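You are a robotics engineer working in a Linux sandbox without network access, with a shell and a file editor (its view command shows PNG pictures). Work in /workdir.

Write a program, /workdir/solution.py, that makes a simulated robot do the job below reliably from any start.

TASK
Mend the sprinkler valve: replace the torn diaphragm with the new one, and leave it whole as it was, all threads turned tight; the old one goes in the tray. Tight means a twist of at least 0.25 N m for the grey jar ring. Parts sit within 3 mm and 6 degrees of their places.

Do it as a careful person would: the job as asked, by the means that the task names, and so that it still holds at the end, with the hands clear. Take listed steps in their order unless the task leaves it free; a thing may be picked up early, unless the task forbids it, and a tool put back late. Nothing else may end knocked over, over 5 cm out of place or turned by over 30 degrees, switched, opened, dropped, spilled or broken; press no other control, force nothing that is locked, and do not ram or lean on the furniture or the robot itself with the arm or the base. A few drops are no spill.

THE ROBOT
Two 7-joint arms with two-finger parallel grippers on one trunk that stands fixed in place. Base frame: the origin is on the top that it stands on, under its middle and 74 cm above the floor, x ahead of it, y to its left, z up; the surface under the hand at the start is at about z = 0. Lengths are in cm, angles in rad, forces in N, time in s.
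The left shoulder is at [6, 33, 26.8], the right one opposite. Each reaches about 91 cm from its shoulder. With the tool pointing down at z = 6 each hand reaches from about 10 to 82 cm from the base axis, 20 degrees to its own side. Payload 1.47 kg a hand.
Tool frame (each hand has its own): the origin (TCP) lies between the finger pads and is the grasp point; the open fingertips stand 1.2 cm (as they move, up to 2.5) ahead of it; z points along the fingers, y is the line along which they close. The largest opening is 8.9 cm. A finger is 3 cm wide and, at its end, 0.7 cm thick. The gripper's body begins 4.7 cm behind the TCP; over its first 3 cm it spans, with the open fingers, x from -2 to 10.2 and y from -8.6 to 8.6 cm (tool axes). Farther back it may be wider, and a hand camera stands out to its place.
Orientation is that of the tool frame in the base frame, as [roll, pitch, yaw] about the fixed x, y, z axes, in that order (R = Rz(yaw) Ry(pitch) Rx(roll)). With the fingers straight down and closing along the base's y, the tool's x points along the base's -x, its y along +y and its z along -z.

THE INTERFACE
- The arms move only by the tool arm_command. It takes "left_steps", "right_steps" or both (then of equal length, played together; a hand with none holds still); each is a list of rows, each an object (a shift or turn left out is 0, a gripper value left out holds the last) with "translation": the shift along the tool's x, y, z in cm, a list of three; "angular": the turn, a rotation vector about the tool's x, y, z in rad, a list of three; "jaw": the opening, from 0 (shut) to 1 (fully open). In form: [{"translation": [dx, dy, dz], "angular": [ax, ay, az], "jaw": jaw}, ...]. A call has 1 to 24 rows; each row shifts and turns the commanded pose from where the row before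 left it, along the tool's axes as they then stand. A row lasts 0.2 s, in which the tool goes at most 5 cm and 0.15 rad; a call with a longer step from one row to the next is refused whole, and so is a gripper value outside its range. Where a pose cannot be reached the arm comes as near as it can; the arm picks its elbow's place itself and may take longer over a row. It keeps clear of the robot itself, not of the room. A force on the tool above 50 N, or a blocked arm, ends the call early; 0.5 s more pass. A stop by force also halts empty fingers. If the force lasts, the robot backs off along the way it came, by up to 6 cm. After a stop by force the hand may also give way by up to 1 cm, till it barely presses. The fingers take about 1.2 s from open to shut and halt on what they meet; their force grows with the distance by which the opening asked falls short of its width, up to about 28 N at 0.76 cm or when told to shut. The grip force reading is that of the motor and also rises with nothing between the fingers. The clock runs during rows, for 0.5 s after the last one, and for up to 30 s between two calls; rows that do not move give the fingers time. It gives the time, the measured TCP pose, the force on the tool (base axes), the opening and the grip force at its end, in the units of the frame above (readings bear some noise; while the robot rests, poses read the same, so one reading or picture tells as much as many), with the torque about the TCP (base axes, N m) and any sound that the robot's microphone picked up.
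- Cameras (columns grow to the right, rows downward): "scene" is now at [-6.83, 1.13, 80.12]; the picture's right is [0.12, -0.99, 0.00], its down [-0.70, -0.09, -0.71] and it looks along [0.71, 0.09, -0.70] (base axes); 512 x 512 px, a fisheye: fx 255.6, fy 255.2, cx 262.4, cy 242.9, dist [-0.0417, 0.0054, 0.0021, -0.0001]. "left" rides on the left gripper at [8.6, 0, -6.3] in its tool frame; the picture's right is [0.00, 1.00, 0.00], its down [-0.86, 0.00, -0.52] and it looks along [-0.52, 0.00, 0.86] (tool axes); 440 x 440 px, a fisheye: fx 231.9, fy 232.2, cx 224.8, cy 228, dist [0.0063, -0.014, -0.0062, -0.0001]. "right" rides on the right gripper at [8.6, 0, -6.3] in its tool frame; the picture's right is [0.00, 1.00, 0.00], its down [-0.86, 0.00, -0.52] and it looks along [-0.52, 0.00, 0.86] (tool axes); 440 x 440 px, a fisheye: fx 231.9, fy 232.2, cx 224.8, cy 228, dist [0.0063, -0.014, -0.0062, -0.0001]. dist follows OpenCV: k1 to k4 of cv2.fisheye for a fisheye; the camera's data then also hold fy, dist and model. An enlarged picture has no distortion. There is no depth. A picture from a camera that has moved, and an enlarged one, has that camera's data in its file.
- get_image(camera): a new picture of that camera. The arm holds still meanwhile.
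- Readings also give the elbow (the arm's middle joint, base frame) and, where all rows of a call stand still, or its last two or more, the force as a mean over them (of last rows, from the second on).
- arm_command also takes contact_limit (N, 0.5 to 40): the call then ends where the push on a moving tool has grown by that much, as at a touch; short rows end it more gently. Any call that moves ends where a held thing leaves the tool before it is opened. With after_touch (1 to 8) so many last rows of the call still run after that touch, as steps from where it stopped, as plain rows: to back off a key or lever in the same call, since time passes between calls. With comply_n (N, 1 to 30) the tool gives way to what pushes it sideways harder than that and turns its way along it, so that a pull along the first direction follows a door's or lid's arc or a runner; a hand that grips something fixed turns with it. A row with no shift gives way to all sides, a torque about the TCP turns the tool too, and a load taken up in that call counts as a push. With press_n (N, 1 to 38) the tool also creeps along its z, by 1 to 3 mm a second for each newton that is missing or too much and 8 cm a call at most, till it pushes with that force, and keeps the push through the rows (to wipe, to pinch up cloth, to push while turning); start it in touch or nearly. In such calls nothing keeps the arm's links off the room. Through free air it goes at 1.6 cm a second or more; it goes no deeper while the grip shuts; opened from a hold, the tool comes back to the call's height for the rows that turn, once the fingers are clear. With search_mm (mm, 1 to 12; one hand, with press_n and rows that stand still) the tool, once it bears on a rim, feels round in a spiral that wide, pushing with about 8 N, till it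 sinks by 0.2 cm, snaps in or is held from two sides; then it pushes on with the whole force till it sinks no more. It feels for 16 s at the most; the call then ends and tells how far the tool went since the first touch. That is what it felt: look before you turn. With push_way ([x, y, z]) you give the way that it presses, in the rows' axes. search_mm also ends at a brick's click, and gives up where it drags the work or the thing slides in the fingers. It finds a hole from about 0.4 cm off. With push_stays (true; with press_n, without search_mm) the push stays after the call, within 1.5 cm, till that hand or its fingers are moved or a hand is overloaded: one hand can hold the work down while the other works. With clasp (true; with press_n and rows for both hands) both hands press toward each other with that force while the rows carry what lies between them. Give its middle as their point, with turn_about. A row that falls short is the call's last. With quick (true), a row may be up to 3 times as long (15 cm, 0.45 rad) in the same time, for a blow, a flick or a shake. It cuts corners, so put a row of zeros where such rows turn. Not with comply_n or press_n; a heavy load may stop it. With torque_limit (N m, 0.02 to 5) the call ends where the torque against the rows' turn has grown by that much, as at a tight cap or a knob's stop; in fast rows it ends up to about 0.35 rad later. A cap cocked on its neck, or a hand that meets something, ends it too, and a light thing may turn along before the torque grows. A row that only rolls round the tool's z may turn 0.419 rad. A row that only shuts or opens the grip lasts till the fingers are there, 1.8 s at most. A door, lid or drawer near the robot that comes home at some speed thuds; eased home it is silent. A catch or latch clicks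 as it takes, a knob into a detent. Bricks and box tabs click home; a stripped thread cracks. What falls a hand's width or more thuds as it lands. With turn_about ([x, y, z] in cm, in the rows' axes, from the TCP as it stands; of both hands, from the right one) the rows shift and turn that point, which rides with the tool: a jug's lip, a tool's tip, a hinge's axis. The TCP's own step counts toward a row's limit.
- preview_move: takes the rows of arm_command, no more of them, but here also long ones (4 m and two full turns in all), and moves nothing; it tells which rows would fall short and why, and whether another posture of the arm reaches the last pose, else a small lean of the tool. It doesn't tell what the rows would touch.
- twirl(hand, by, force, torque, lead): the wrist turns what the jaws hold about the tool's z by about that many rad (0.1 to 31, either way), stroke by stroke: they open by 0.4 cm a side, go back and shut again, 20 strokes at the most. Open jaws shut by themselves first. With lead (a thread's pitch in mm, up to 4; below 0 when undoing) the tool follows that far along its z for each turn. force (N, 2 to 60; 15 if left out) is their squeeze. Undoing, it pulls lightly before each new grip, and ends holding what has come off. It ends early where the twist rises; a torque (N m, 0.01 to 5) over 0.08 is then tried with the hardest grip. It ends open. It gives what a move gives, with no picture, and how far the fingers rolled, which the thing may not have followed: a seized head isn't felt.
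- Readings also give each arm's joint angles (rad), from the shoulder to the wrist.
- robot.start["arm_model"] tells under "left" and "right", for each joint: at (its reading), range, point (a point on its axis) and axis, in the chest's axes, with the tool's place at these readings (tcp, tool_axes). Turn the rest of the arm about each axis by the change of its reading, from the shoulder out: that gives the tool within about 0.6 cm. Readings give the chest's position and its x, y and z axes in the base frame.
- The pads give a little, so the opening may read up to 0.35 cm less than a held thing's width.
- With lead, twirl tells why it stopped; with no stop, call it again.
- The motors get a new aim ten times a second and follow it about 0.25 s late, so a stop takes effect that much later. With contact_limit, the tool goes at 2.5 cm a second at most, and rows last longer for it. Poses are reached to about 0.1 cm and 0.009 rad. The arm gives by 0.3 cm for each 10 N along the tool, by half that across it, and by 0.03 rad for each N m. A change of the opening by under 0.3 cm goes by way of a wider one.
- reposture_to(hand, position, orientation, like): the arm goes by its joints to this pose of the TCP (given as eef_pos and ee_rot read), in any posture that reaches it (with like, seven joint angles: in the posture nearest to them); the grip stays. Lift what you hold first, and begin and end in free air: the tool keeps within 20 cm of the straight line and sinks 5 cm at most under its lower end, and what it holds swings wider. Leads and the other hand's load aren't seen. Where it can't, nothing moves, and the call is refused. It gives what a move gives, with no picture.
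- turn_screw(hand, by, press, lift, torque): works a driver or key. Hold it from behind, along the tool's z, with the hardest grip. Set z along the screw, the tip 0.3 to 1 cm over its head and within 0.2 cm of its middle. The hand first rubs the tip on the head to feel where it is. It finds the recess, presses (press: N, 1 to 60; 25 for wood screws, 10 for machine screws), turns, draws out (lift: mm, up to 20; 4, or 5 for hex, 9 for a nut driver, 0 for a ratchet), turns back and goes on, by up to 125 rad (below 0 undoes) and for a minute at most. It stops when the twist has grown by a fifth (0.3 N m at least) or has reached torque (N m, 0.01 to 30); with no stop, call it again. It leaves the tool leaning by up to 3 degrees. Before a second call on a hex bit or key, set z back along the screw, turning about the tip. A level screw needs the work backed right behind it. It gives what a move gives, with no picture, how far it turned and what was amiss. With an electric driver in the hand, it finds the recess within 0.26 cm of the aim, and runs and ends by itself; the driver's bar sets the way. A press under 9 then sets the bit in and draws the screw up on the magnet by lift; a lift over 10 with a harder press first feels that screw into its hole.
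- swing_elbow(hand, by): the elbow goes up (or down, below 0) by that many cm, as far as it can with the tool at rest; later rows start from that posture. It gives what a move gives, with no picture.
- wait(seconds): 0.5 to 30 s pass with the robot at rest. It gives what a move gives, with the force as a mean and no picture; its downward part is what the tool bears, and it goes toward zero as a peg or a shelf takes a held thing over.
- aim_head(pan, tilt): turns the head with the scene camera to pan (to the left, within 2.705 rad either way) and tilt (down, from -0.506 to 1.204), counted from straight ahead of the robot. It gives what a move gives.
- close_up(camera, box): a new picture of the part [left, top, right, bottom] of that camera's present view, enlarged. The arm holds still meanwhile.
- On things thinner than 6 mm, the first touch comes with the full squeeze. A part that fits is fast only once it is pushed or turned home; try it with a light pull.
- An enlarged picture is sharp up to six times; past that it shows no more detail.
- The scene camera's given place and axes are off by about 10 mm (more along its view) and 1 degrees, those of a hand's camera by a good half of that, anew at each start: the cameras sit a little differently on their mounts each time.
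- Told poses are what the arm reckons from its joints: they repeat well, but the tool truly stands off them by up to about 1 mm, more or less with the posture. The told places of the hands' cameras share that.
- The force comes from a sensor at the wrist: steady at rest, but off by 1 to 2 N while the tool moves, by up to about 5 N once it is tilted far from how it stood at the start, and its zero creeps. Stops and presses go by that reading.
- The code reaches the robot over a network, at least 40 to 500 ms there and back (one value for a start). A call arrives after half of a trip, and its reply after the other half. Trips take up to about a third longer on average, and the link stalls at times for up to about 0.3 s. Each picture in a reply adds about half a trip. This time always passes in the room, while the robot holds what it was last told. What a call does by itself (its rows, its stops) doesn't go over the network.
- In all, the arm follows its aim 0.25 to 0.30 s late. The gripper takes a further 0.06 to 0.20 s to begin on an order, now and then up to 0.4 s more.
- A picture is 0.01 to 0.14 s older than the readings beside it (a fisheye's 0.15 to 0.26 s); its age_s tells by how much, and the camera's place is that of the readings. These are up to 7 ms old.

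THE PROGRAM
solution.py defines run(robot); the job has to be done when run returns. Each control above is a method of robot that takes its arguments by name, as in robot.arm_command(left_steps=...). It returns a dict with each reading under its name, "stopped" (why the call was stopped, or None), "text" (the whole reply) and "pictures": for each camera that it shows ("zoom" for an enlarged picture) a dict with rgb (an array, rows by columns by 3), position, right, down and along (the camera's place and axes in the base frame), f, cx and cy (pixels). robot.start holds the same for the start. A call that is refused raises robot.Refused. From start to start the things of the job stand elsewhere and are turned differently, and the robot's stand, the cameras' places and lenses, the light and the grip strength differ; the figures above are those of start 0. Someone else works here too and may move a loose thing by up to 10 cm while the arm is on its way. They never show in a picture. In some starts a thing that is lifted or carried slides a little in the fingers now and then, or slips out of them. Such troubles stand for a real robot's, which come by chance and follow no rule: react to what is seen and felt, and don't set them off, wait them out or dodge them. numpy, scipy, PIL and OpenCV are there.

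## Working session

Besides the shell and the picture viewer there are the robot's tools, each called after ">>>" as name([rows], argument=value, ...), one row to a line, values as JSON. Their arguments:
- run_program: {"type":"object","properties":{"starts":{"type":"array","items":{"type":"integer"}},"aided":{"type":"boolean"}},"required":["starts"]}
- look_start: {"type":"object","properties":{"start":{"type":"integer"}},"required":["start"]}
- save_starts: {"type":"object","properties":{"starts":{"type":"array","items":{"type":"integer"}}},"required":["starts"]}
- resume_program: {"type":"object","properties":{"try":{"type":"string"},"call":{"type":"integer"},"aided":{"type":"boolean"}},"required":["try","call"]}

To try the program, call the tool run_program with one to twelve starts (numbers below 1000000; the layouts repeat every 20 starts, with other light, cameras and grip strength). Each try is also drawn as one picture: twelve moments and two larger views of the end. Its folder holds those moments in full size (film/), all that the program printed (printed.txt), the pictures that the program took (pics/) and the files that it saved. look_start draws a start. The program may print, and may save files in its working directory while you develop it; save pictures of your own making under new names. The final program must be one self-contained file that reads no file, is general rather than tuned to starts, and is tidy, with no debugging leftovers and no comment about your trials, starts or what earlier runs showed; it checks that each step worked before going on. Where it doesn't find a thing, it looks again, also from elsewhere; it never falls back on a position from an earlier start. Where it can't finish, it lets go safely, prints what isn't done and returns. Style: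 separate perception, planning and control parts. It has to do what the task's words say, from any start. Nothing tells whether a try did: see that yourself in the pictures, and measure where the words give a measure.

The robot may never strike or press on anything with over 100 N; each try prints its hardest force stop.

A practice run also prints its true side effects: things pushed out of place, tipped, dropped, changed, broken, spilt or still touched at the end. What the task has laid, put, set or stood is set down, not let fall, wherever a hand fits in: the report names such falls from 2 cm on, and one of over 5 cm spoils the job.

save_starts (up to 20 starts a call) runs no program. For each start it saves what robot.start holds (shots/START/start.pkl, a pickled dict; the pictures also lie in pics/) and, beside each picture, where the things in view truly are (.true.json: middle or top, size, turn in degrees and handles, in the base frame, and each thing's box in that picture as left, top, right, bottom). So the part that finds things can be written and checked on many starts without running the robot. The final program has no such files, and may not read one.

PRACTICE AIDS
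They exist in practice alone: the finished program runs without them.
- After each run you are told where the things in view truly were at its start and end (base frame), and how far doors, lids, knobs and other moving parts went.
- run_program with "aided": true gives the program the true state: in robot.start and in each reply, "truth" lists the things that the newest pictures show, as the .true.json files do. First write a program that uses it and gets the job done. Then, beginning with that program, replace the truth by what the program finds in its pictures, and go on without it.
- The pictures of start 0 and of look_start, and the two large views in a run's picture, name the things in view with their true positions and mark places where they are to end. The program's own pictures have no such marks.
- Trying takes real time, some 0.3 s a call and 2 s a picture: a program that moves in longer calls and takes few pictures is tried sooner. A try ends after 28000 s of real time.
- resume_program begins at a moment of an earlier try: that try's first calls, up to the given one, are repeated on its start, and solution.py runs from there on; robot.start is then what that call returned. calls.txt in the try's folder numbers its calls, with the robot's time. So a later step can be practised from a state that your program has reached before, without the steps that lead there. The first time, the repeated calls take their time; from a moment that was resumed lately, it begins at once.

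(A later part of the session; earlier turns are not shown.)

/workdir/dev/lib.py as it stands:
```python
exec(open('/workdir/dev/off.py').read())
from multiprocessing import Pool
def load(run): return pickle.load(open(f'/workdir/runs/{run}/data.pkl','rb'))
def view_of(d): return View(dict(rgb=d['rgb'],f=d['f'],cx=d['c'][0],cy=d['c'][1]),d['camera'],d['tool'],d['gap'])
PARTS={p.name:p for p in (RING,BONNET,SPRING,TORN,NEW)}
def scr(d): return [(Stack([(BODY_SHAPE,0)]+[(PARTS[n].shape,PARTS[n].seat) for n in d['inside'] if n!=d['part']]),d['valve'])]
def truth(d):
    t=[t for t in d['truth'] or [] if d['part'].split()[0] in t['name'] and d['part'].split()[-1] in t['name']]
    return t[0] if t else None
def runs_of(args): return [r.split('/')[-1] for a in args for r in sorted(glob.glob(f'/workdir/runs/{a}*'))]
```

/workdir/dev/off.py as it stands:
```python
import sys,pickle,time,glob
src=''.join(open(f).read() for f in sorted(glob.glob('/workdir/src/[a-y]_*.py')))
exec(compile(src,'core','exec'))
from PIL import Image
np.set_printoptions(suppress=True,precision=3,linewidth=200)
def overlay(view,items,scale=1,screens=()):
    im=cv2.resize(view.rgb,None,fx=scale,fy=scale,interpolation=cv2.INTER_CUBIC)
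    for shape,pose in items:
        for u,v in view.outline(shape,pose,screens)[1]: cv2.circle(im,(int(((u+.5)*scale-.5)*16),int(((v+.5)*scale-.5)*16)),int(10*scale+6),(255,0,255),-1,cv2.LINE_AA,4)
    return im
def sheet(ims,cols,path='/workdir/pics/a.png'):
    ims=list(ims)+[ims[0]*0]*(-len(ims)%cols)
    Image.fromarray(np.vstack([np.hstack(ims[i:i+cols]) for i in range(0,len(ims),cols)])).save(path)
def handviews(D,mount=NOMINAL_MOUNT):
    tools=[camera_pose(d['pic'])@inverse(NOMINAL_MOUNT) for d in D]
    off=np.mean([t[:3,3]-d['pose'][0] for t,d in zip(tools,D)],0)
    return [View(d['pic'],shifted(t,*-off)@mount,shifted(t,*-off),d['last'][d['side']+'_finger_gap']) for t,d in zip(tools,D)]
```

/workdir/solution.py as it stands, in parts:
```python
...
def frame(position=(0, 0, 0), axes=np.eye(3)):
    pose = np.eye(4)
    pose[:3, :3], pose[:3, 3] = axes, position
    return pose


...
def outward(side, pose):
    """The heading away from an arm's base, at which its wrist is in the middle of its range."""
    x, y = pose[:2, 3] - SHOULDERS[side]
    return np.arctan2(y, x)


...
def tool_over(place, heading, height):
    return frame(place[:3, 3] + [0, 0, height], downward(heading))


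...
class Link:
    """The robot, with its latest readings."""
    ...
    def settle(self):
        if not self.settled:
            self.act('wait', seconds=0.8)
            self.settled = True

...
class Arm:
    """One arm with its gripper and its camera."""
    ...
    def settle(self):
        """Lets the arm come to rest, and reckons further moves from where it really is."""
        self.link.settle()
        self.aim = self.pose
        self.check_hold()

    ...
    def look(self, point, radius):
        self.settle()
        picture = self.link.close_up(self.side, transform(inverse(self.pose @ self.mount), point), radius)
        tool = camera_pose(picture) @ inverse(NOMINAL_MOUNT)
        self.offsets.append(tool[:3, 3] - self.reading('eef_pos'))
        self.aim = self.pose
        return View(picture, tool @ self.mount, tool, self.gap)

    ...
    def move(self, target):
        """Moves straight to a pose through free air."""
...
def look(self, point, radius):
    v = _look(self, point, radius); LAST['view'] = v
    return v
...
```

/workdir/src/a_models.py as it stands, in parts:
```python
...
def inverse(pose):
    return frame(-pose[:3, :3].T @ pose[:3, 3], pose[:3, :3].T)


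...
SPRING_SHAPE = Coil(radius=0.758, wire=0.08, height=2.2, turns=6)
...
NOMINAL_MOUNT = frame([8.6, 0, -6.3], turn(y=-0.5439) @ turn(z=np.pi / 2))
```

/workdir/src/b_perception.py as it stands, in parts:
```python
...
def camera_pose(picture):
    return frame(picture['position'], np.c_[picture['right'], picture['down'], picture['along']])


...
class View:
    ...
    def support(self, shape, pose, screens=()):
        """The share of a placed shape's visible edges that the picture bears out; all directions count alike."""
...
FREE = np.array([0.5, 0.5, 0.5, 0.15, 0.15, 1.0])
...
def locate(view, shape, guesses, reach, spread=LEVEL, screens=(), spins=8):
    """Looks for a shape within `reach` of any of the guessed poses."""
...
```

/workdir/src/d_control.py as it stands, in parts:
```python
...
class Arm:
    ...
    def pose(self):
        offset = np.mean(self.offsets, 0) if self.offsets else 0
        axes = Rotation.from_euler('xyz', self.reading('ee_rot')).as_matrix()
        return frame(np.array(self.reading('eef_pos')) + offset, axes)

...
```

```bash
cd /workdir && cat > dev/h1.py <<'E'
exec(open('/workdir/dev/lib.py').read())
D=[d for d in load('035_start120') if d['part']=='spring']
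ims=[]
for d in D[-5:-1]:
    v=view_of(d); T=inverse(v.tool); t=truth(d)
    print(d['n'],'guess',(T@d['guess'])[:3,3],'pose',(T@d['pose'])[:3,3],'sup guess %.2f pose %.2f'%(v.support(SPRING_SHAPE,d['guess'],scr(d)),v.support(SPRING_SHAPE,d['pose'],scr(d))), t and (t['centre'],t.get('turn')))
    ims+= [overlay(v,[(SPRING_SHAPE,d['guess'])]),overlay(v,[(SPRING_SHAPE,d['pose'])])]
    s=locate(v,SPRING_SHAPE,[d['guess']],0.5,FREE,scr(d),spins=12); print('   spins',(T@s.pose)[:3,3],s.support,'spin',np.degrees(Rotation.from_matrix(d['guess'][:3,:3].T@s.pose[:3,:3]).as_rotvec()))
    ims.append(overlay(v,[(SPRING_SHAPE,s.pose)]))
print(t)
sheet(ims[3:],3)
E
python dev/h1.py
```

```text
219 guess [-0.335 -0.263  3.111] pose [-0.36  -0.232  3.111] sup guess 0.47 pose 0.73 ([18.8, 9.1, 1.1], None)
   spins [-0.331 -0.233  3.031] 0.8031057676369642 spin [-0.074  0.073 48.85 ]
222 guess [-0.361 -0.216  3.112] pose [-0.376  0.006  3.113] sup guess 0.30 pose 0.69 ([18.7, 9.3, 1.1], None)
   spins [-0.36   0.005  3.085] 0.6786798893733548 spin [ 0.181 -0.074 22.79 ]
229 guess [-0.072  0.231  3.065] pose [-0.205  0.02   2.704] sup guess 0.31 pose 0.51 ([27.6, 11.4, 14.6], None)
   spins [-0.375  0.001  3.096] 0.7351155558217913 spin [ 0.193  0.196 12.011]
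233 guess [-0.205  0.021  2.705] pose [-0.362  0.009  3.086] sup guess 0.56 pose 0.72 ([27.6, 11.0, 11.4], None)
   spins [0.307 0.03  2.158] 0.43120901599882683 spin [-4.211  1.195 21.753]
{'name': 'valve spring', 'centre': [27.6, 11.0, 11.4], 'size': [1.7, 1.7, 2.2], 'yaw': -90.0, 'tilt': 1, 'foot_top_z': [10.3, 12.5]}
```

View /workdir/pics/a.png

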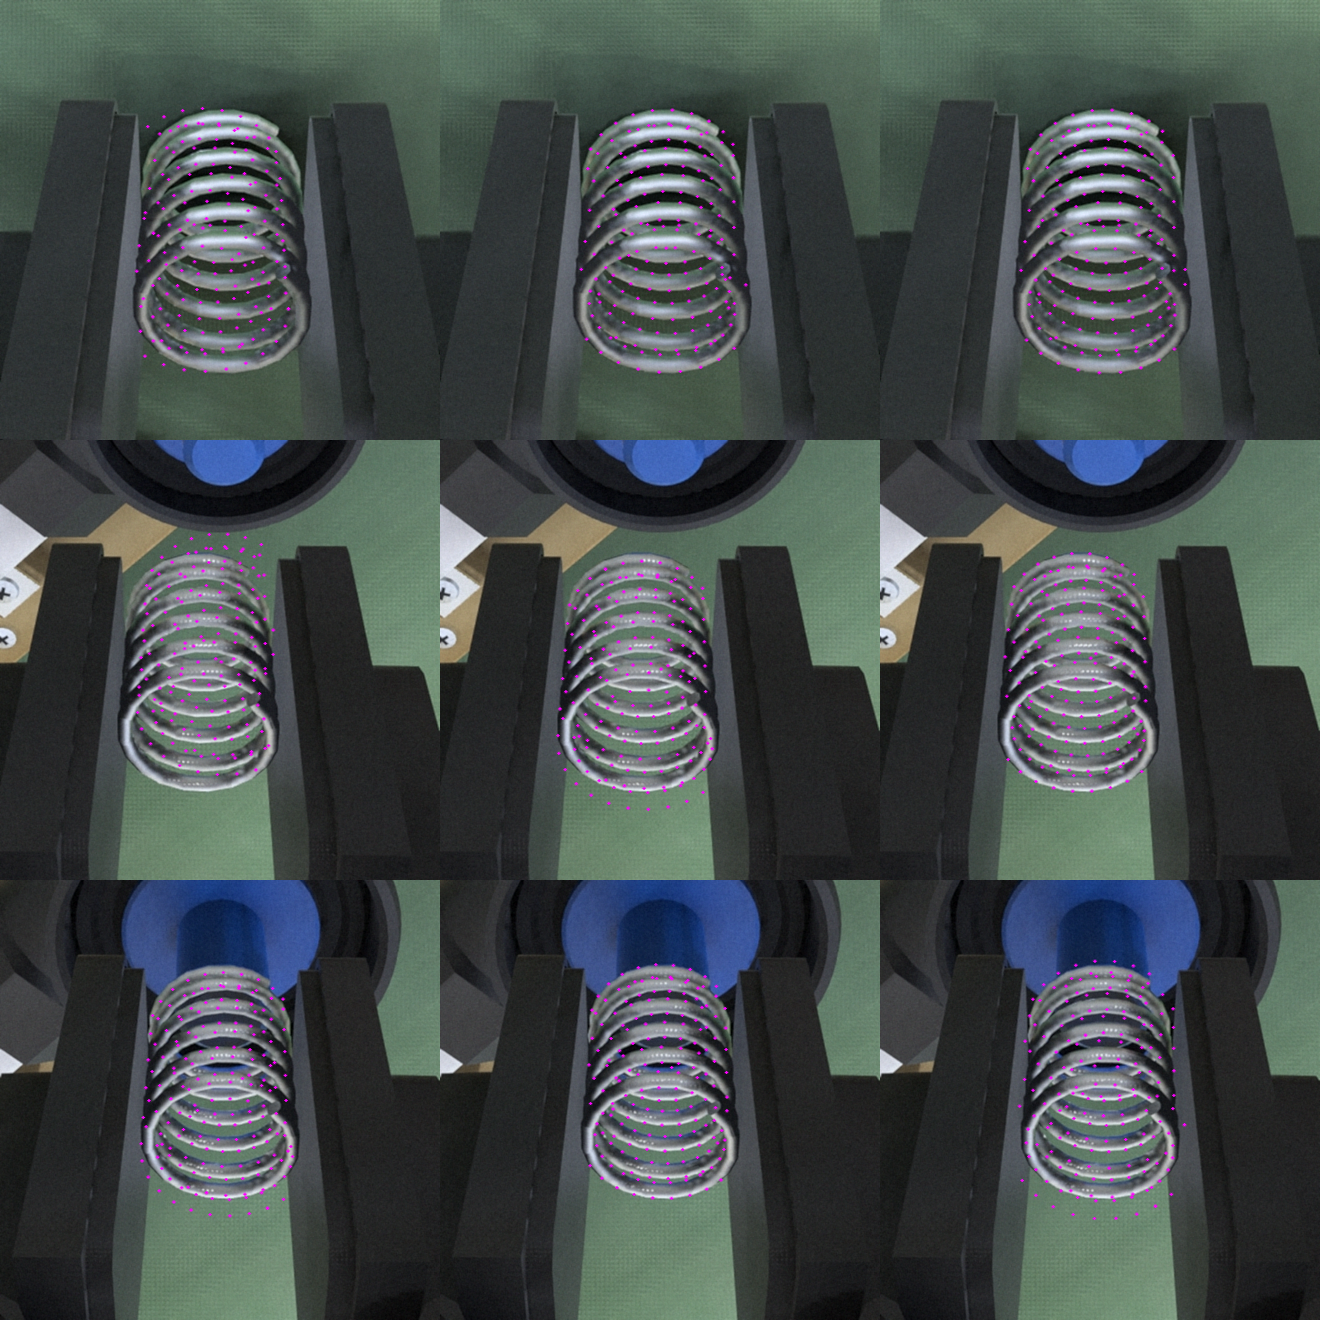

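```bash
cd /workdir && cat src/[a-y]_*.py > solution.py && cat >> solution.py <<'E'

def run(robot):
    np.set_printoptions(suppress=True, precision=3, linewidth=200)
    link = Link(robot); link.settle()
    out = open('log.txt', 'w')
    arm = Arm(link, 'left')
    for x, y, z in ((30, 20, 36), (20, 12, 36), (38, 30, 26)):
        for tw in (0, -1.5, 1.5, 2.4):
            p = frame([x, y, z]); arm.move(tool_over(p, outward('left', p) + tw, 0))
            for k in range(2 if tw == 0 else 1):
                link.settled = False
                v = arm.look(arm.pose[:3, 3] + [0, 0, -8], 3)
                o = arm.offsets[-1]; arm.offsets = []; arm.aim = arm.pose
                print(x, y, z, tw, 'base', o, 'tool', v.tool[:3, :3].T @ o, 'rot', Rotation.from_matrix(v.tool[:3, :3].T @ arm.pose[:3, :3]).as_rotvec(), file=out, flush=True)
E
```

```text
(no output)
```

>>> run_program(starts=[120,114], aided=true)

```text
start 120: the program ran to its end; ended at 83 s after 43 calls; force stops 0; side effects: none; picture: runs/036_start120/film.png
truly, at the start (base frame, cm): new diaphragm middle [17.5, 2.5, 1.6], turned 87.0 degrees; green valve bonnet middle [27.5, 11.0, 11.1], turned -90.0 degrees; grey jar ring middle [27.5, 11.0, 8.7], turned -90.0 degrees; scrap tray top [33.0, -12.5, 0.4], turned -90.0 degrees; valve leaflet middle [53.7, 2.7, 13.3], turned -91.0 degrees; tray middle [33.0, -12.5, 1.2], turned -90.0 degrees; orange grommet middle [33.0, -25.0, 1.9], turned -90.0 degrees; saddle washer middle [27.5, -25.0, 1.7], turned -90.0 degrees; washer board middle [27.5, -25.0, 0.8], turned -90.0 degrees; saddle washer middle [22.0, -25.0, 1.7], turned -90.0 degrees; saddle bolt middle [33.5, -32.5, 1.5], turned -90.0 degrees
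truly, at the end (base frame, cm): new diaphragm middle [17.5, 2.5, 1.6], turned 87.0 degrees; green valve bonnet middle [27.5, 11.0, 11.1], turned -90.0 degrees; grey jar ring middle [27.5, 11.0, 8.7], turned -90.0 degrees; scrap tray top [33.0, -12.5, 0.4], turned -90.0 degrees; valve leaflet middle [53.7, 2.7, 13.3], turned -91.0 degrees; tray middle [33.0, -12.5, 1.2], turned -90.0 degrees; orange grommet middle [33.0, -25.0, 1.9], turned -90.0 degrees; saddle washer middle [27.5, -25.0, 1.7], turned -90.0 degrees; washer board middle [27.5, -25.0, 0.8], turned -90.0 degrees; saddle washer middle [22.0, -25.0, 1.7], turned -90.0 degrees; saddle bolt middle [33.5, -32.5, 1.5], turned -90.0 degrees

start 114: the program ran to its end; ended at 70 s after 43 calls; force stops 0; side effects: none; picture: runs/036_start114/film.png
truly, at the start (base frame, cm): new diaphragm middle [20.6, 5.8, 1.6], turned 32.0 degrees; green valve bonnet middle [27.5, 11.0, 11.1], turned -90.0 degrees; grey jar ring middle [27.5, 11.0, 8.7], turned -90.0 degrees; scrap tray top [33.0, -12.5, 0.4], turned -90.0 degrees; valve leaflet middle [48.8, 18.0, 13.3], turned -95.0 degrees; tray middle [33.0, -12.5, 1.2], turned -90.0 degrees; orange grommet middle [33.0, -25.0, 1.9], turned -90.0 degrees; saddle washer middle [27.5, -25.0, 1.7], turned -90.0 degrees; washer board middle [27.5, -25.0, 0.8], turned -90.0 degrees; saddle washer middle [22.0, -25.0, 1.7], turned -90.0 degrees; saddle bolt middle [33.5, -32.5, 1.5], turned -90.0 degrees; saddle bolt middle [33.5, -38.0, 1.5], turned -90.0 degrees; lower saddle half middle [22.5, -34.5, 1.0], turned -90.0 degrees
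truly, at the end (base frame, cm): new diaphragm middle [20.6, 5.8, 1.6], turned 32.0 degrees; green valve bonnet middle [27.5, 11.0, 11.1], turned -90.0 degrees; grey jar ring middle [27.5, 11.0, 8.7], turned -90.0 degrees; scrap tray top [33.0, -12.5, 0.4], turned -90.0 degrees; valve leaflet middle [48.8, 18.0, 13.3], turned -95.0 degrees; tray middle [33.0, -12.5, 1.2], turned -90.0 degrees; orange grommet middle [33.0, -25.0, 1.9], turned -90.0 degrees; saddle washer middle [27.5, -25.0, 1.7], turned -90.0 degrees; washer board middle [27.5, -25.0, 0.8], turned -90.0 degrees; saddle washer middle [22.0, -25.0, 1.7], turned -90.0 degrees; saddle bolt middle [33.5, -32.5, 1.5], turned -90.0 degrees; saddle bolt middle [33.5, -38.0, 1.5], turned -90.0 degrees; lower saddle half middle [22.5, -34.5, 1.0], turned -90.0 degrees
```

```bash
cd /workdir && cat runs/036_start120/log.txt runs/036_start114/log.txt; cp dev/final_v5.py solution.py
```

```text
30 20 36 0 base [ 0.214 -0.177 -0.163] tool [0.273 0.054 0.162] rot [ 0.    -0.002  0.001]
30 20 36 0 base [ 0.214 -0.177 -0.163] tool [0.273 0.054 0.162] rot [ 0.    -0.002  0.001]
30 20 36 -1.5 base [-0.266 -0.334 -0.16 ] tool [0.413 0.106 0.162] rot [-0.    -0.001  0.001]
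30 20 36 1.5 base [ 0.098  0.305 -0.136] tool [ 0.31  -0.081  0.137] rot [ 0.001  0.    -0.   ]
30 20 36 2.4 base [-0.244  0.319 -0.145] tool [ 0.381 -0.125  0.145] rot [0. 0. 0.]
20 12 36 0 base [ 0.058 -0.353 -0.15 ] tool [0.326 0.147 0.151] rot [-0. -0.  0.]
20 12 36 0 base [ 0.058 -0.353 -0.15 ] tool [0.326 0.147 0.151] rot [-0. -0.  0.]
20 12 36 -1.5 base [-0.41  -0.258 -0.142] tool [0.482 0.049 0.143] rot [ 0.    -0.002  0.001]
20 12 36 1.5 base [ 0.197  0.144 -0.125] tool [ 0.243 -0.027  0.126] rot [ 0.  0. -0.]
20 12 36 2.4 base [-0.071  0.333 -0.165] tool [ 0.318 -0.122  0.165] rot [ 0.001 -0.     0.001]
38 30 26 0 base [ 0.239 -0.044 -0.163] tool [0.241 0.021 0.164] rot [-0.001 -0.001  0.001]
38 30 26 0 base [ 0.239 -0.044 -0.153] tool [0.241 0.021 0.154] rot [-0.001 -0.001  0.001]
38 30 26 -1.5 base [-0.172 -0.408 -0.147] tool [0.412 0.163 0.145] rot [ 0.    -0.001  0.001]
38 30 26 1.5 base [-0.1    0.323 -0.135] tool [ 0.302 -0.152  0.135] rot [0.001 0.    0.001]
38 30 26 2.4 base [-0.387  0.275 -0.131] tool [ 0.463 -0.102  0.131] rot [ 0.    -0.     0.001]
30 20 36 0 base [0.107 0.094 0.051] tool [ 0.048 -0.134 -0.051] rot [-0.    -0.001 -0.001]
30 20 36 0 base [0.107 0.095 0.051] tool [ 0.048 -0.135 -0.051] rot [-0.    -0.001 -0.001]
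30 20 36 -1.5 base [0.074 0.088 0.047] tool [-0.111 -0.031 -0.047] rot [ 0.     0.    -0.002]
30 20 36 1.5 base [0.071 0.126 0.044] tool [ 0.144 -0.009 -0.044] rot [-0.001 -0.002 -0.003]
30 20 36 2.4 base [0.057 0.145 0.048] tool [ 0.118  0.101 -0.047] rot [ 0.    -0.001 -0.001]
20 12 36 0 base [0.116 0.062 0.046] tool [ 0.013 -0.13  -0.046] rot [ 0.     0.001 -0.002]
20 12 36 0 base [0.106 0.061 0.056] tool [ 0.008 -0.122 -0.056] rot [ 0.     0.001 -0.002]
20 12 36 -1.5 base [0.085 0.077 0.083] tool [-0.114  0.009 -0.083] rot [ 0.001  0.    -0.002]
20 12 36 1.5 base [0.113 0.11  0.034] tool [ 0.153 -0.041 -0.034] rot [ 0.    -0.    -0.002]
20 12 36 2.4 base [0.072 0.151 0.088] tool [ 0.161  0.048 -0.088] rot [-0.     0.    -0.001]
38 30 26 0 base [0.102 0.119 0.079] tool [ 0.091 -0.128 -0.079] rot [ 0.     0.001 -0.001]
38 30 26 0 base [0.102 0.109 0.089] tool [ 0.092 -0.118 -0.089] rot [ 0.     0.001 -0.001]
38 30 26 -1.5 base [0.092 0.078 0.031] tool [-0.08  -0.091 -0.031] rot [ 0.002  0.    -0.001]
38 30 26 1.5 base [0.058 0.159 0.025] tool [ 0.166  0.031 -0.024] rot [-0.     0.    -0.002]
38 30 26 2.4 base [0.051 0.124 0.04 ] tool [ 0.058  0.121 -0.04 ] rot [ 0.    -0.001 -0.002]
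```

```bash
cd /workdir && ls shots | tr '\n' ' '; python - <<'E'
exec(open('/workdir/dev/lib.py').read())
for f in sorted(glob.glob('shots/*/start.pkl'),key=lambda f:int(f.split('/')[1])):
    s=pickle.load(open(f,'rb')); row=[]
    for side in ('left','right'):
        t=camera_pose(s['pictures'][side])@inverse(NOMINAL_MOUNT)
        m=s['arm_model'][side]; tcp=np.array(s['chest position'] if 'chest position' in s else [0,0,26.8])+np.array(m['tcp'])
        row+= [t[:3,3]-s[side+'_eef_pos'], t[:3,3]-tcp]
    print(f.split('/')[1],*row)
print(s.keys()); print(s['text'][:1500]); print({k:v for k,v in s['pictures']['left'].items() if k!='rgb'})
E
```

```text
0 1 10 11 12 13 14 15 16 17 18 19 2 3 4 5 6 7 8 9 0 [0.05  0.059 0.05 ] [0.05  0.069 0.07 ] [-0.069 -0.043 -0.067] [-0.069 -0.013 -0.057]
1 [-0.103  0.149  0.046] [-0.113  0.149  0.046] [ 0.018 -0.062 -0.103] [-0.002 -0.062 -0.113]
2 [0.137 0.007 0.07 ] [0.097 0.037 0.04 ] [-0.064  0.009 -0.076] [-0.104  0.019 -0.086]
3 [-0.163 -0.075  0.04 ] [-0.163 -0.035  0.03 ] [ 0.046  0.015 -0.096] [ 0.046  0.035 -0.086]
4 [-0.124 -0.105  0.048] [-0.144 -0.095  0.048] [ 0.019  0.07  -0.096] [ 0.019  0.09  -0.096]
5 [-0.053  0.094  0.036] [-0.043  0.084  0.046] [ 0.004 -0.03  -0.04 ] [ 0.014 -0.04  -0.04 ]
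6 [0.095 0.036 0.035] [0.095 0.056 0.015] [-0.061 -0.009 -0.106] [-0.071 -0.009 -0.146]
7 [-0.113  0.038  0.058] [-0.073  0.048  0.018] [-0.006 -0.034 -0.075] [ 0.014 -0.024 -0.095]
8 [-0.111 -0.099  0.068] [-0.101 -0.069  0.058] [ 0.027  0.054 -0.069] [ 0.037  0.044 -0.069]
9 [-0.114  0.095  0.045] [-0.104  0.105  0.065] [-0.014 -0.061 -0.076] [ 0.006 -0.051 -0.056]
10 [ 0.099 -0.083  0.023] [ 0.059 -0.083  0.043] [-0.066  0.061 -0.065] [-0.096  0.041 -0.075]
11 [0.064 0.039 0.031] [0.054 0.029 0.041] [-0.062 -0.034 -0.087] [-0.082 -0.034 -0.067]
12 [-0.047  0.123  0.054] [-0.037  0.133  0.064] [-0.018 -0.058 -0.088] [-0.008 -0.058 -0.088]
13 [ 0.133 -0.029  0.094] [ 0.123 -0.009  0.094] [-0.083  0.003 -0.075] [-0.073  0.023 -0.065]
14 [-0.088  0.133  0.052] [-0.078  0.143  0.052] [ 0.019 -0.06  -0.102] [ 0.009 -0.07  -0.102]
15 [0.006 0.151 0.043] [0.026 0.141 0.023] [-0.033 -0.048 -0.07 ] [-0.033 -0.068 -0.09 ]
16 [-0.03   0.124  0.046] [-0.02   0.124  0.046] [-0.056 -0.055 -0.09 ] [-0.056 -0.065 -0.09 ]
17 [-0.061 -0.15   0.08 ] [-0.081 -0.15   0.08 ] [ 0.013  0.047 -0.095] [-0.017  0.057 -0.075]
18 [-0.104 -0.053  0.054] [-0.134 -0.023  0.024] [ 0.027  0.029 -0.055] [ 0.017  0.049 -0.075]
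19 [-0.077 -0.11   0.053] [-0.057 -0.12   0.063] [ 0.032  0.048 -0.037] [ 0.032  0.038 -0.077]
dict_keys(['stopped', 'text', 'time_s', 'left_eef_pos', 'left_ee_rot', 'left_force', 'left_wrist_torque', 'left_finger_gap', 'left_gripper_force', 'left_joint angles', 'left_elbow', 'right_eef_pos', 'right_ee_rot', 'right_force', 'right_wrist_torque', 'right_finger_gap', 'right_gripper_force', 'right_joint angles', 'right_elbow', 'chest position', 'chest axes', 'head pan, tilt', 'pictures', 'arm_model'])
time_s: 0.0
left_eef_pos: [34.09, 31.37, 35.35]
left_ee_rot: [-3.136, 0.0, -3.137]
left_force: [0.0, 0.0, 0.0]
left_wrist_torque: [0.0, 0.0, 0.0]
left_finger_gap: 8.87
left_gripper_force: 0.1
left_joint angles: [1.403, -1.093, -0.674, 2.197, -0.614, 1.864, -2.29]
left_elbow: [5.19, 57.3, 43.89]
right_eef_pos: [46.17, 2.82, 34.03]
right_ee_rot: [3.142, 0.0, 3.141]
right_force: [0.0, 0.0, 0.0]
right_wrist_torque: [0.0, 0.0, 0.0]
right_finger_gap: 8.87
right_gripper_force: 0.0
right_joint angles: [0.628, 0.218, 0.117, 1.449, -0.024, 1.477, -2.396]
right_elbow: [14.9, -25.8, 54.3]
chest position: [-0.01, 0.01, 26.8]
chest axes: [[1.0, 0.0, 0.0], [0.0, 1.0, 0.0], [0.0, 0.0, 1.0]]
head pan, tilt: [0.002, 0.798]
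{'position': array([25.41, 31.24, 41.7 ]), 'right': array([-0.006,  1.   , -0.005]), 'down': array([0.856, 0.007, 0.518]), 'along': array([ 0.518, -0.001, -0.856]), 'f': 231.9, 'cx': 224.8, 'cy': 228.0, 'fy': 232.2, 'dist': array([ 0.006, -0.014, -0.006, -0.   ]), 'model': 'fisheye', 'age_s': 0.206}
```

>>> save_starts(starts=[120,114])

```text
shots/120: start.pkl, pics/000_scene.true.json, pics/000_right.true.json, pics/000_left.true.json
shots/114: start.pkl, pics/000_scene.true.json, pics/000_right.true.json, pics/000_left.true.json
```

>>> save_starts(starts=[112,113,115,116,117,118,119,121,122,123,40,41,42,43,44,45,46,47,48,49])

```text
shots/112: start.pkl, pics/000_scene.true.json, pics/000_right.true.json, pics/000_left.true.json
shots/113: start.pkl, pics/000_scene.true.json, pics/000_right.true.json, pics/000_left.true.json
shots/115: start.pkl, pics/000_scene.true.json, pics/000_right.true.json, pics/000_left.true.json
shots/116: start.pkl, pics/000_scene.true.json, pics/000_right.true.json, pics/000_left.true.json
shots/117: start.pkl, pics/000_scene.true.json, pics/000_right.true.json, pics/000_left.true.json
shots/118: start.pkl, pics/000_scene.true.json, pics/000_right.true.json, pics/000_left.true.json
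shots/119: start.pkl, pics/000_scene.true.json, pics/000_right.true.json, pics/000_left.true.json
shots/121: start.pkl, pics/000_scene.true.json, pics/000_right.true.json, pics/000_left.true.json
shots/122: start.pkl, pics/000_scene.true.json, pics/000_right.true.json, pics/000_left.true.json
shots/123: start.pkl, pics/000_scene.true.json, pics/000_right.true.json, pics/000_left.true.json
shots/40: start.pkl, pics/000_scene.true.json, pics/000_right.true.json, pics/000_left.true.json
shots/41: start.pkl, pics/000_scene.true.json, pics/000_right.true.json, pics/000_left.true.json
shots/42: start.pkl, pics/000_scene.true.json, pics/000_right.true.json, pics/000_left.true.json
shots/43: start.pkl, pics/000_scene.true.json, pics/000_right.true.json, pics/000_left.true.json
shots/44: start.pkl, pics/000_scene.true.json, pics/000_right.true.json, pics/000_left.true.json
shots/45: start.pkl, pics/000_scene.true.json, pics/000_right.true.json, pics/000_left.true.json
shots/46: start.pkl, pics/000_scene.true.json, pics/000_right.true.json, pics/000_left.true.json
shots/47: start.pkl, pics/000_scene.true.json, pics/000_right.true.json, pics/000_left.true.json
shots/48: start.pkl, pics/000_scene.true.json, pics/000_right.true.json, pics/000_left.true.json
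shots/49: start.pkl, pics/000_scene.true.json, pics/000_right.true.json, pics/000_left.true.json
```

```bash
cd /workdir && cat > dev/mounts.py <<'E'
exec(open('/workdir/dev/lib.py').read())
for f in sorted(glob.glob('shots/*/start.pkl'),key=lambda f:int(f.split('/')[1])):
    if int(f.split('/')[1])<int(sys.argv[1]): continue
    s=pickle.load(open(f,'rb')); row=[]
    for side in ('left','right'):
        p=s['pictures'][side]; t=camera_pose(p)@inverse(NOMINAL_MOUNT)
        R=Rotation.from_euler('xyz',s[side+'_ee_rot']).as_matrix()
        row+= [np.round(R.T@(t[:3,3]-s[side+'_eef_pos']),2), np.round(Rotation.from_matrix(R.T@t[:3,:3]).as_rotvec(),3)]
    q=s['pictures']['scene']
    print(f.split('/')[1],*row,p['f'],p['cx'],p['cy'],p['rgb'].shape[0],q['f'],q['cx'],q['cy'],q['rgb'].shape[0])
E
python dev/mounts.py 17
```

```text
17 [ 0.06 -0.15 -0.08] [0.    0.    0.002] [-0.01  0.05  0.1 ] [ 0.    -0.001  0.002] 231.9 224.8 228.0 440 255.6 262.4 242.9 512
18 [ 0.1  -0.05 -0.05] [ 0.001  0.001 -0.001] [-0.03  0.03  0.05] [-0.     0.001  0.001] 231.9 224.8 228.0 440 255.6 262.4 242.9 512
19 [ 0.08 -0.11 -0.05] [-0.001 -0.    -0.001] [-0.03  0.05  0.04] [-0.001 -0.    -0.001] 231.9 224.8 228.0 440 255.6 262.4 242.9 512
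40 [-0.08  0.02 -0.06] [-0.001  0.001 -0.001] [0.1  0.02 0.1 ] [-0.     0.001 -0.   ] 231.9 224.8 228.0 440 255.6 262.4 242.9 512
41 [-0.09 -0.11 -0.05] [ 0.002  0.001 -0.003] [0.06 0.05 0.07] [ 0.003 -0.    -0.002] 231.9 224.8 228.0 440 255.6 262.4 242.9 512
42 [-0.05 -0.09 -0.06] [-0.    -0.001 -0.002] [0.06 0.05 0.03] [-0.001  0.    -0.002] 231.9 224.8 228.0 440 255.6 262.4 242.9 512
43 [ 0.05  0.1  -0.07] [ 0.    -0.     0.001] [ 0.03 -0.08  0.07] [ 0.    -0.     0.001] 231.9 224.8 228.0 440 255.6 262.4 242.9 512
44 [ 0.13  0.02 -0.04] [ 0.001  0.    -0.001] [-0.02  0.    0.05] [ 0.001 -0.    -0.   ] 231.9 224.8 228.0 440 255.6 262.4 242.9 512
45 [ 0.05 -0.15 -0.07] [0.002 0.    0.   ] [-0.    0.06  0.07] [ 0.002  0.001 -0.001] 231.9 224.8 228.0 440 255.6 262.4 242.9 512
46 [ 0.03 -0.12 -0.05] [-0. -0. -0.] [0.02 0.05 0.05] [-0.     0.    -0.001] 231.9 224.8 228.0 440 255.6 262.4 242.9 512
47 [-0.07 -0.07 -0.05] [-0.     0.001 -0.001] [0.08 0.05 0.07] [0.001 0.    0.   ] 231.9 224.8 228.0 440 255.6 262.4 242.9 512
48 [ 0.02  0.1  -0.04] [-0. -0. -0.] [ 0.03 -0.07  0.05] [ 0.    -0.    -0.001] 231.9 224.8 228.0 440 255.6 262.4 242.9 512
49 [ 0.1  -0.13 -0.03] [-0.001  0.002 -0.001] [-0.02  0.08  0.11] [-0.     0.001 -0.001] 231.9 224.8 228.0 440 255.6 262.4 242.9 512
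112 [ 0.16  0.   -0.04] [-0.     0.001  0.002] [-0.05 -0.02  0.11] [0.    0.001 0.001] 231.9 224.8 228.0 440 255.6 262.4 242.9 512
113 [ 0.11 -0.02 -0.03] [0.002 0.001 0.   ] [-0.01  0.01  0.04] [ 0.002  0.001 -0.001] 231.9 224.8 228.0 440 255.6 262.4 242.9 512
114 [-0.04  0.08 -0.05] [-0.001  0.001  0.002] [ 0.05 -0.07  0.06] [-0.001  0.001  0.001] 231.9 224.8 228.0 440 255.6 262.4 242.9 512
115 [ 0.   -0.15 -0.06] [ 0.002  0.    -0.   ] [0.07 0.07 0.09] [0.    0.001 0.   ] 231.9 224.8 228.0 440 255.6 262.4 242.9 512
116 [ 0.19  0.01 -0.01] [-0.     0.002 -0.001] [-0.05 -0.01  0.09] [-0.001  0.    -0.001] 231.9 224.8 228.0 440 255.6 262.4 242.9 512
117 [ 0.07 -0.07 -0.05] [-0.001  0.    -0.002] [-0.02  0.05  0.03] [-0.001 -0.001 -0.001] 231.9 224.8 228.0 440 255.6 262.4 242.9 512
118 [ 0.16  0.05 -0.05] [ 0.     0.003 -0.002] [-0.31 -0.01  0.55] [ 0.     0.002 -0.   ] 231.9 224.8 228.0 440 255.6 262.4 242.9 512
119 [-0.05  0.11 -0.04] [-0.001 -0.     0.001] [ 0.03 -0.05  0.04] [-0.001  0.001 -0.   ] 231.9 224.8 228.0 440 255.6 262.4 242.9 512
120 [ 0.49 -0.03  0.18] [ 0. -0. -0.] [-0.03  0.01  0.1 ] [ 0.001  0.001 -0.002] 231.9 224.8 228.0 440 255.6 262.4 242.9 512
121 [-0.23  0.17  0.33] [-0.001 -0.001 -0.002] [ 0.05 -0.06  0.08] [-0.001 -0.    -0.002] 231.9 224.8 228.0 440 255.6 262.4 242.9 512
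122 [ 0.12 -0.05 -0.08] [ 0.001 -0.     0.001] [-0.06  0.04  0.12] [ 0.001  0.    -0.   ] 231.9 224.8 228.0 440 255.6 262.4 242.9 512
123 [ 0.01 -0.16 -0.04] [ 0.002  0.001 -0.001] [0.02 0.08 0.1 ] [ 0.001  0.001 -0.001] 231.9 224.8 228.0 440 255.6 262.4 242.9 512
```

>>> save_starts(starts=[1000,1001,1002,1003,1004,1005,1006,1007,1008,1009,1010,1011,1012,1013,1014,1015,1016,1017,1018,1019])

```text
shots/1000: start.pkl, pics/000_scene.true.json, pics/000_right.true.json, pics/000_left.true.json
shots/1001: start.pkl, pics/000_scene.true.json, pics/000_right.true.json, pics/000_left.true.json
shots/1002: start.pkl, pics/000_scene.true.json, pics/000_right.true.json, pics/000_left.true.json
shots/1003: start.pkl, pics/000_scene.true.json, pics/000_right.true.json, pics/000_left.true.json
shots/1004: start.pkl, pics/000_scene.true.json, pics/000_right.true.json, pics/000_left.true.json
shots/1005: start.pkl, pics/000_scene.true.json, pics/000_right.true.json, pics/000_left.true.json
shots/1006: start.pkl, pics/000_scene.true.json, pics/000_right.true.json, pics/000_left.true.json
shots/1007: start.pkl, pics/000_scene.true.json, pics/000_right.true.json, pics/000_left.true.json
shots/1008: start.pkl, pics/000_scene.true.json, pics/000_right.true.json, pics/000_left.true.json
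shots/1009: start.pkl, pics/000_scene.true.json, pics/000_right.true.json, pics/000_left.true.json
shots/1010: start.pkl, pics/000_scene.true.json, pics/000_right.true.json, pics/000_left.true.json
shots/1011: start.pkl, pics/000_scene.true.json, pics/000_right.true.json, pics/000_left.true.json
shots/1012: start.pkl, pics/000_scene.true.json, pics/000_right.true.json, pics/000_left.true.json
shots/1013: start.pkl, pics/000_scene.true.json, pics/000_right.true.json, pics/000_left.true.json
shots/1014: start.pkl, pics/000_scene.true.json, pics/000_right.true.json, pics/000_left.true.json
shots/1015: start.pkl, pics/000_scene.true.json, pics/000_right.true.json, pics/000_left.true.json
shots/1016: start.pkl, pics/000_scene.true.json, pics/000_right.true.json, pics/000_left.true.json
shots/1017: start.pkl, pics/000_scene.true.json, pics/000_right.true.json, pics/000_left.true.json
shots/1018: start.pkl, pics/000_scene.true.json, pics/000_right.true.json, pics/000_left.true.json
shots/1019: start.pkl, pics/000_scene.true.json, pics/000_right.true.json, pics/000_left.true.json
```

>>> save_starts(starts=[50020,50021,50022,50023,50024,50025,50026,50027,50028,50029,50030,50031,50032,50033,50034,50035,50036,50037,50038,50039])

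```text
shots/50020: start.pkl, pics/000_scene.true.json, pics/000_right.true.json, pics/000_left.true.json
shots/50021: start.pkl, pics/000_scene.true.json, pics/000_right.true.json, pics/000_left.true.json
shots/50022: start.pkl, pics/000_scene.true.json, pics/000_right.true.json, pics/000_left.true.json
shots/50023: start.pkl, pics/000_scene.true.json, pics/000_right.true.json, pics/000_left.true.json
shots/50024: start.pkl, pics/000_scene.true.json, pics/000_right.true.json, pics/000_left.true.json
shots/50025: start.pkl, pics/000_scene.true.json, pics/000_right.true.json, pics/000_left.true.json
shots/50026: start.pkl, pics/000_scene.true.json, pics/000_right.true.json, pics/000_left.true.json
shots/50027: start.pkl, pics/000_scene.true.json, pics/000_right.true.json, pics/000_left.true.json
shots/50028: start.pkl, pics/000_scene.true.json, pics/000_right.true.json, pics/000_left.true.json
shots/50029: start.pkl, pics/000_scene.true.json, pics/000_right.true.json, pics/000_left.true.json
shots/50030: start.pkl, pics/000_scene.true.json, pics/000_right.true.json, pics/000_left.true.json
shots/50031: start.pkl, pics/000_scene.true.json, pics/000_right.true.json, pics/000_left.true.json
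shots/50032: start.pkl, pics/000_scene.true.json, pics/000_right.true.json, pics/000_left.true.json
shots/50033: start.pkl, pics/000_scene.true.json, pics/000_right.true.json, pics/000_left.true.json
shots/50034: start.pkl, pics/000_scene.true.json, pics/000_right.true.json, pics/000_left.true.json
shots/50035: start.pkl, pics/000_scene.true.json, pics/000_right.true.json, pics/000_left.true.json
shots/50036: start.pkl, pics/000_scene.true.json, pics/000_right.true.json, pics/000_left.true.json
shots/50037: start.pkl, pics/000_scene.true.json, pics/000_right.true.json, pics/000_left.true.json
shots/50038: start.pkl, pics/000_scene.true.json, pics/000_right.true.json, pics/000_left.true.json
shots/50039: start.pkl, pics/000_scene.true.json, pics/000_right.true.json, pics/000_left.true.json
```

```bash
cd /workdir && cat > dev/mounts.py <<'E'
exec(open('/workdir/dev/lib.py').read())
lens=Counter(); n=0
for f in sorted(glob.glob('shots/*/start.pkl'),key=lambda f:int(f.split('/')[1])):
    s=pickle.load(open(f,'rb')); n+=1
    for side in ('left','right'):
        p=s['pictures'][side]; t=camera_pose(p)@inverse(NOMINAL_MOUNT)
        R=Rotation.from_euler('xyz',s[side+'_ee_rot']).as_matrix()
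        o,r=R.T@(t[:3,3]-s[side+'_eef_pos']),Rotation.from_matrix(R.T@t[:3,:3]).as_rotvec()
        if np.linalg.norm(o)>0.22 or np.linalg.norm(r)>0.005: print(f.split('/')[1],side,o.round(2),r.round(3))
        lens[p['f'],p['cx'],p['cy'],p['rgb'].shape]+=1
    q=s['pictures']['scene']; lens[q['f'],q['cx'],q['cy'],q['rgb'].shape]+=1
print(n,lens)
E
python dev/mounts.py
```

```text
118 right [-0.31 -0.01  0.55] [ 0.     0.002 -0.   ]
120 left [ 0.49 -0.03  0.18] [ 0. -0. -0.]
121 left [-0.23  0.17  0.33] [-0.001 -0.001 -0.002]
82 Counter({(231.9, 224.8, 228.0, (440, 440, 3)): 164, (255.6, 262.4, 242.9, (512, 512, 3)): 82})
```

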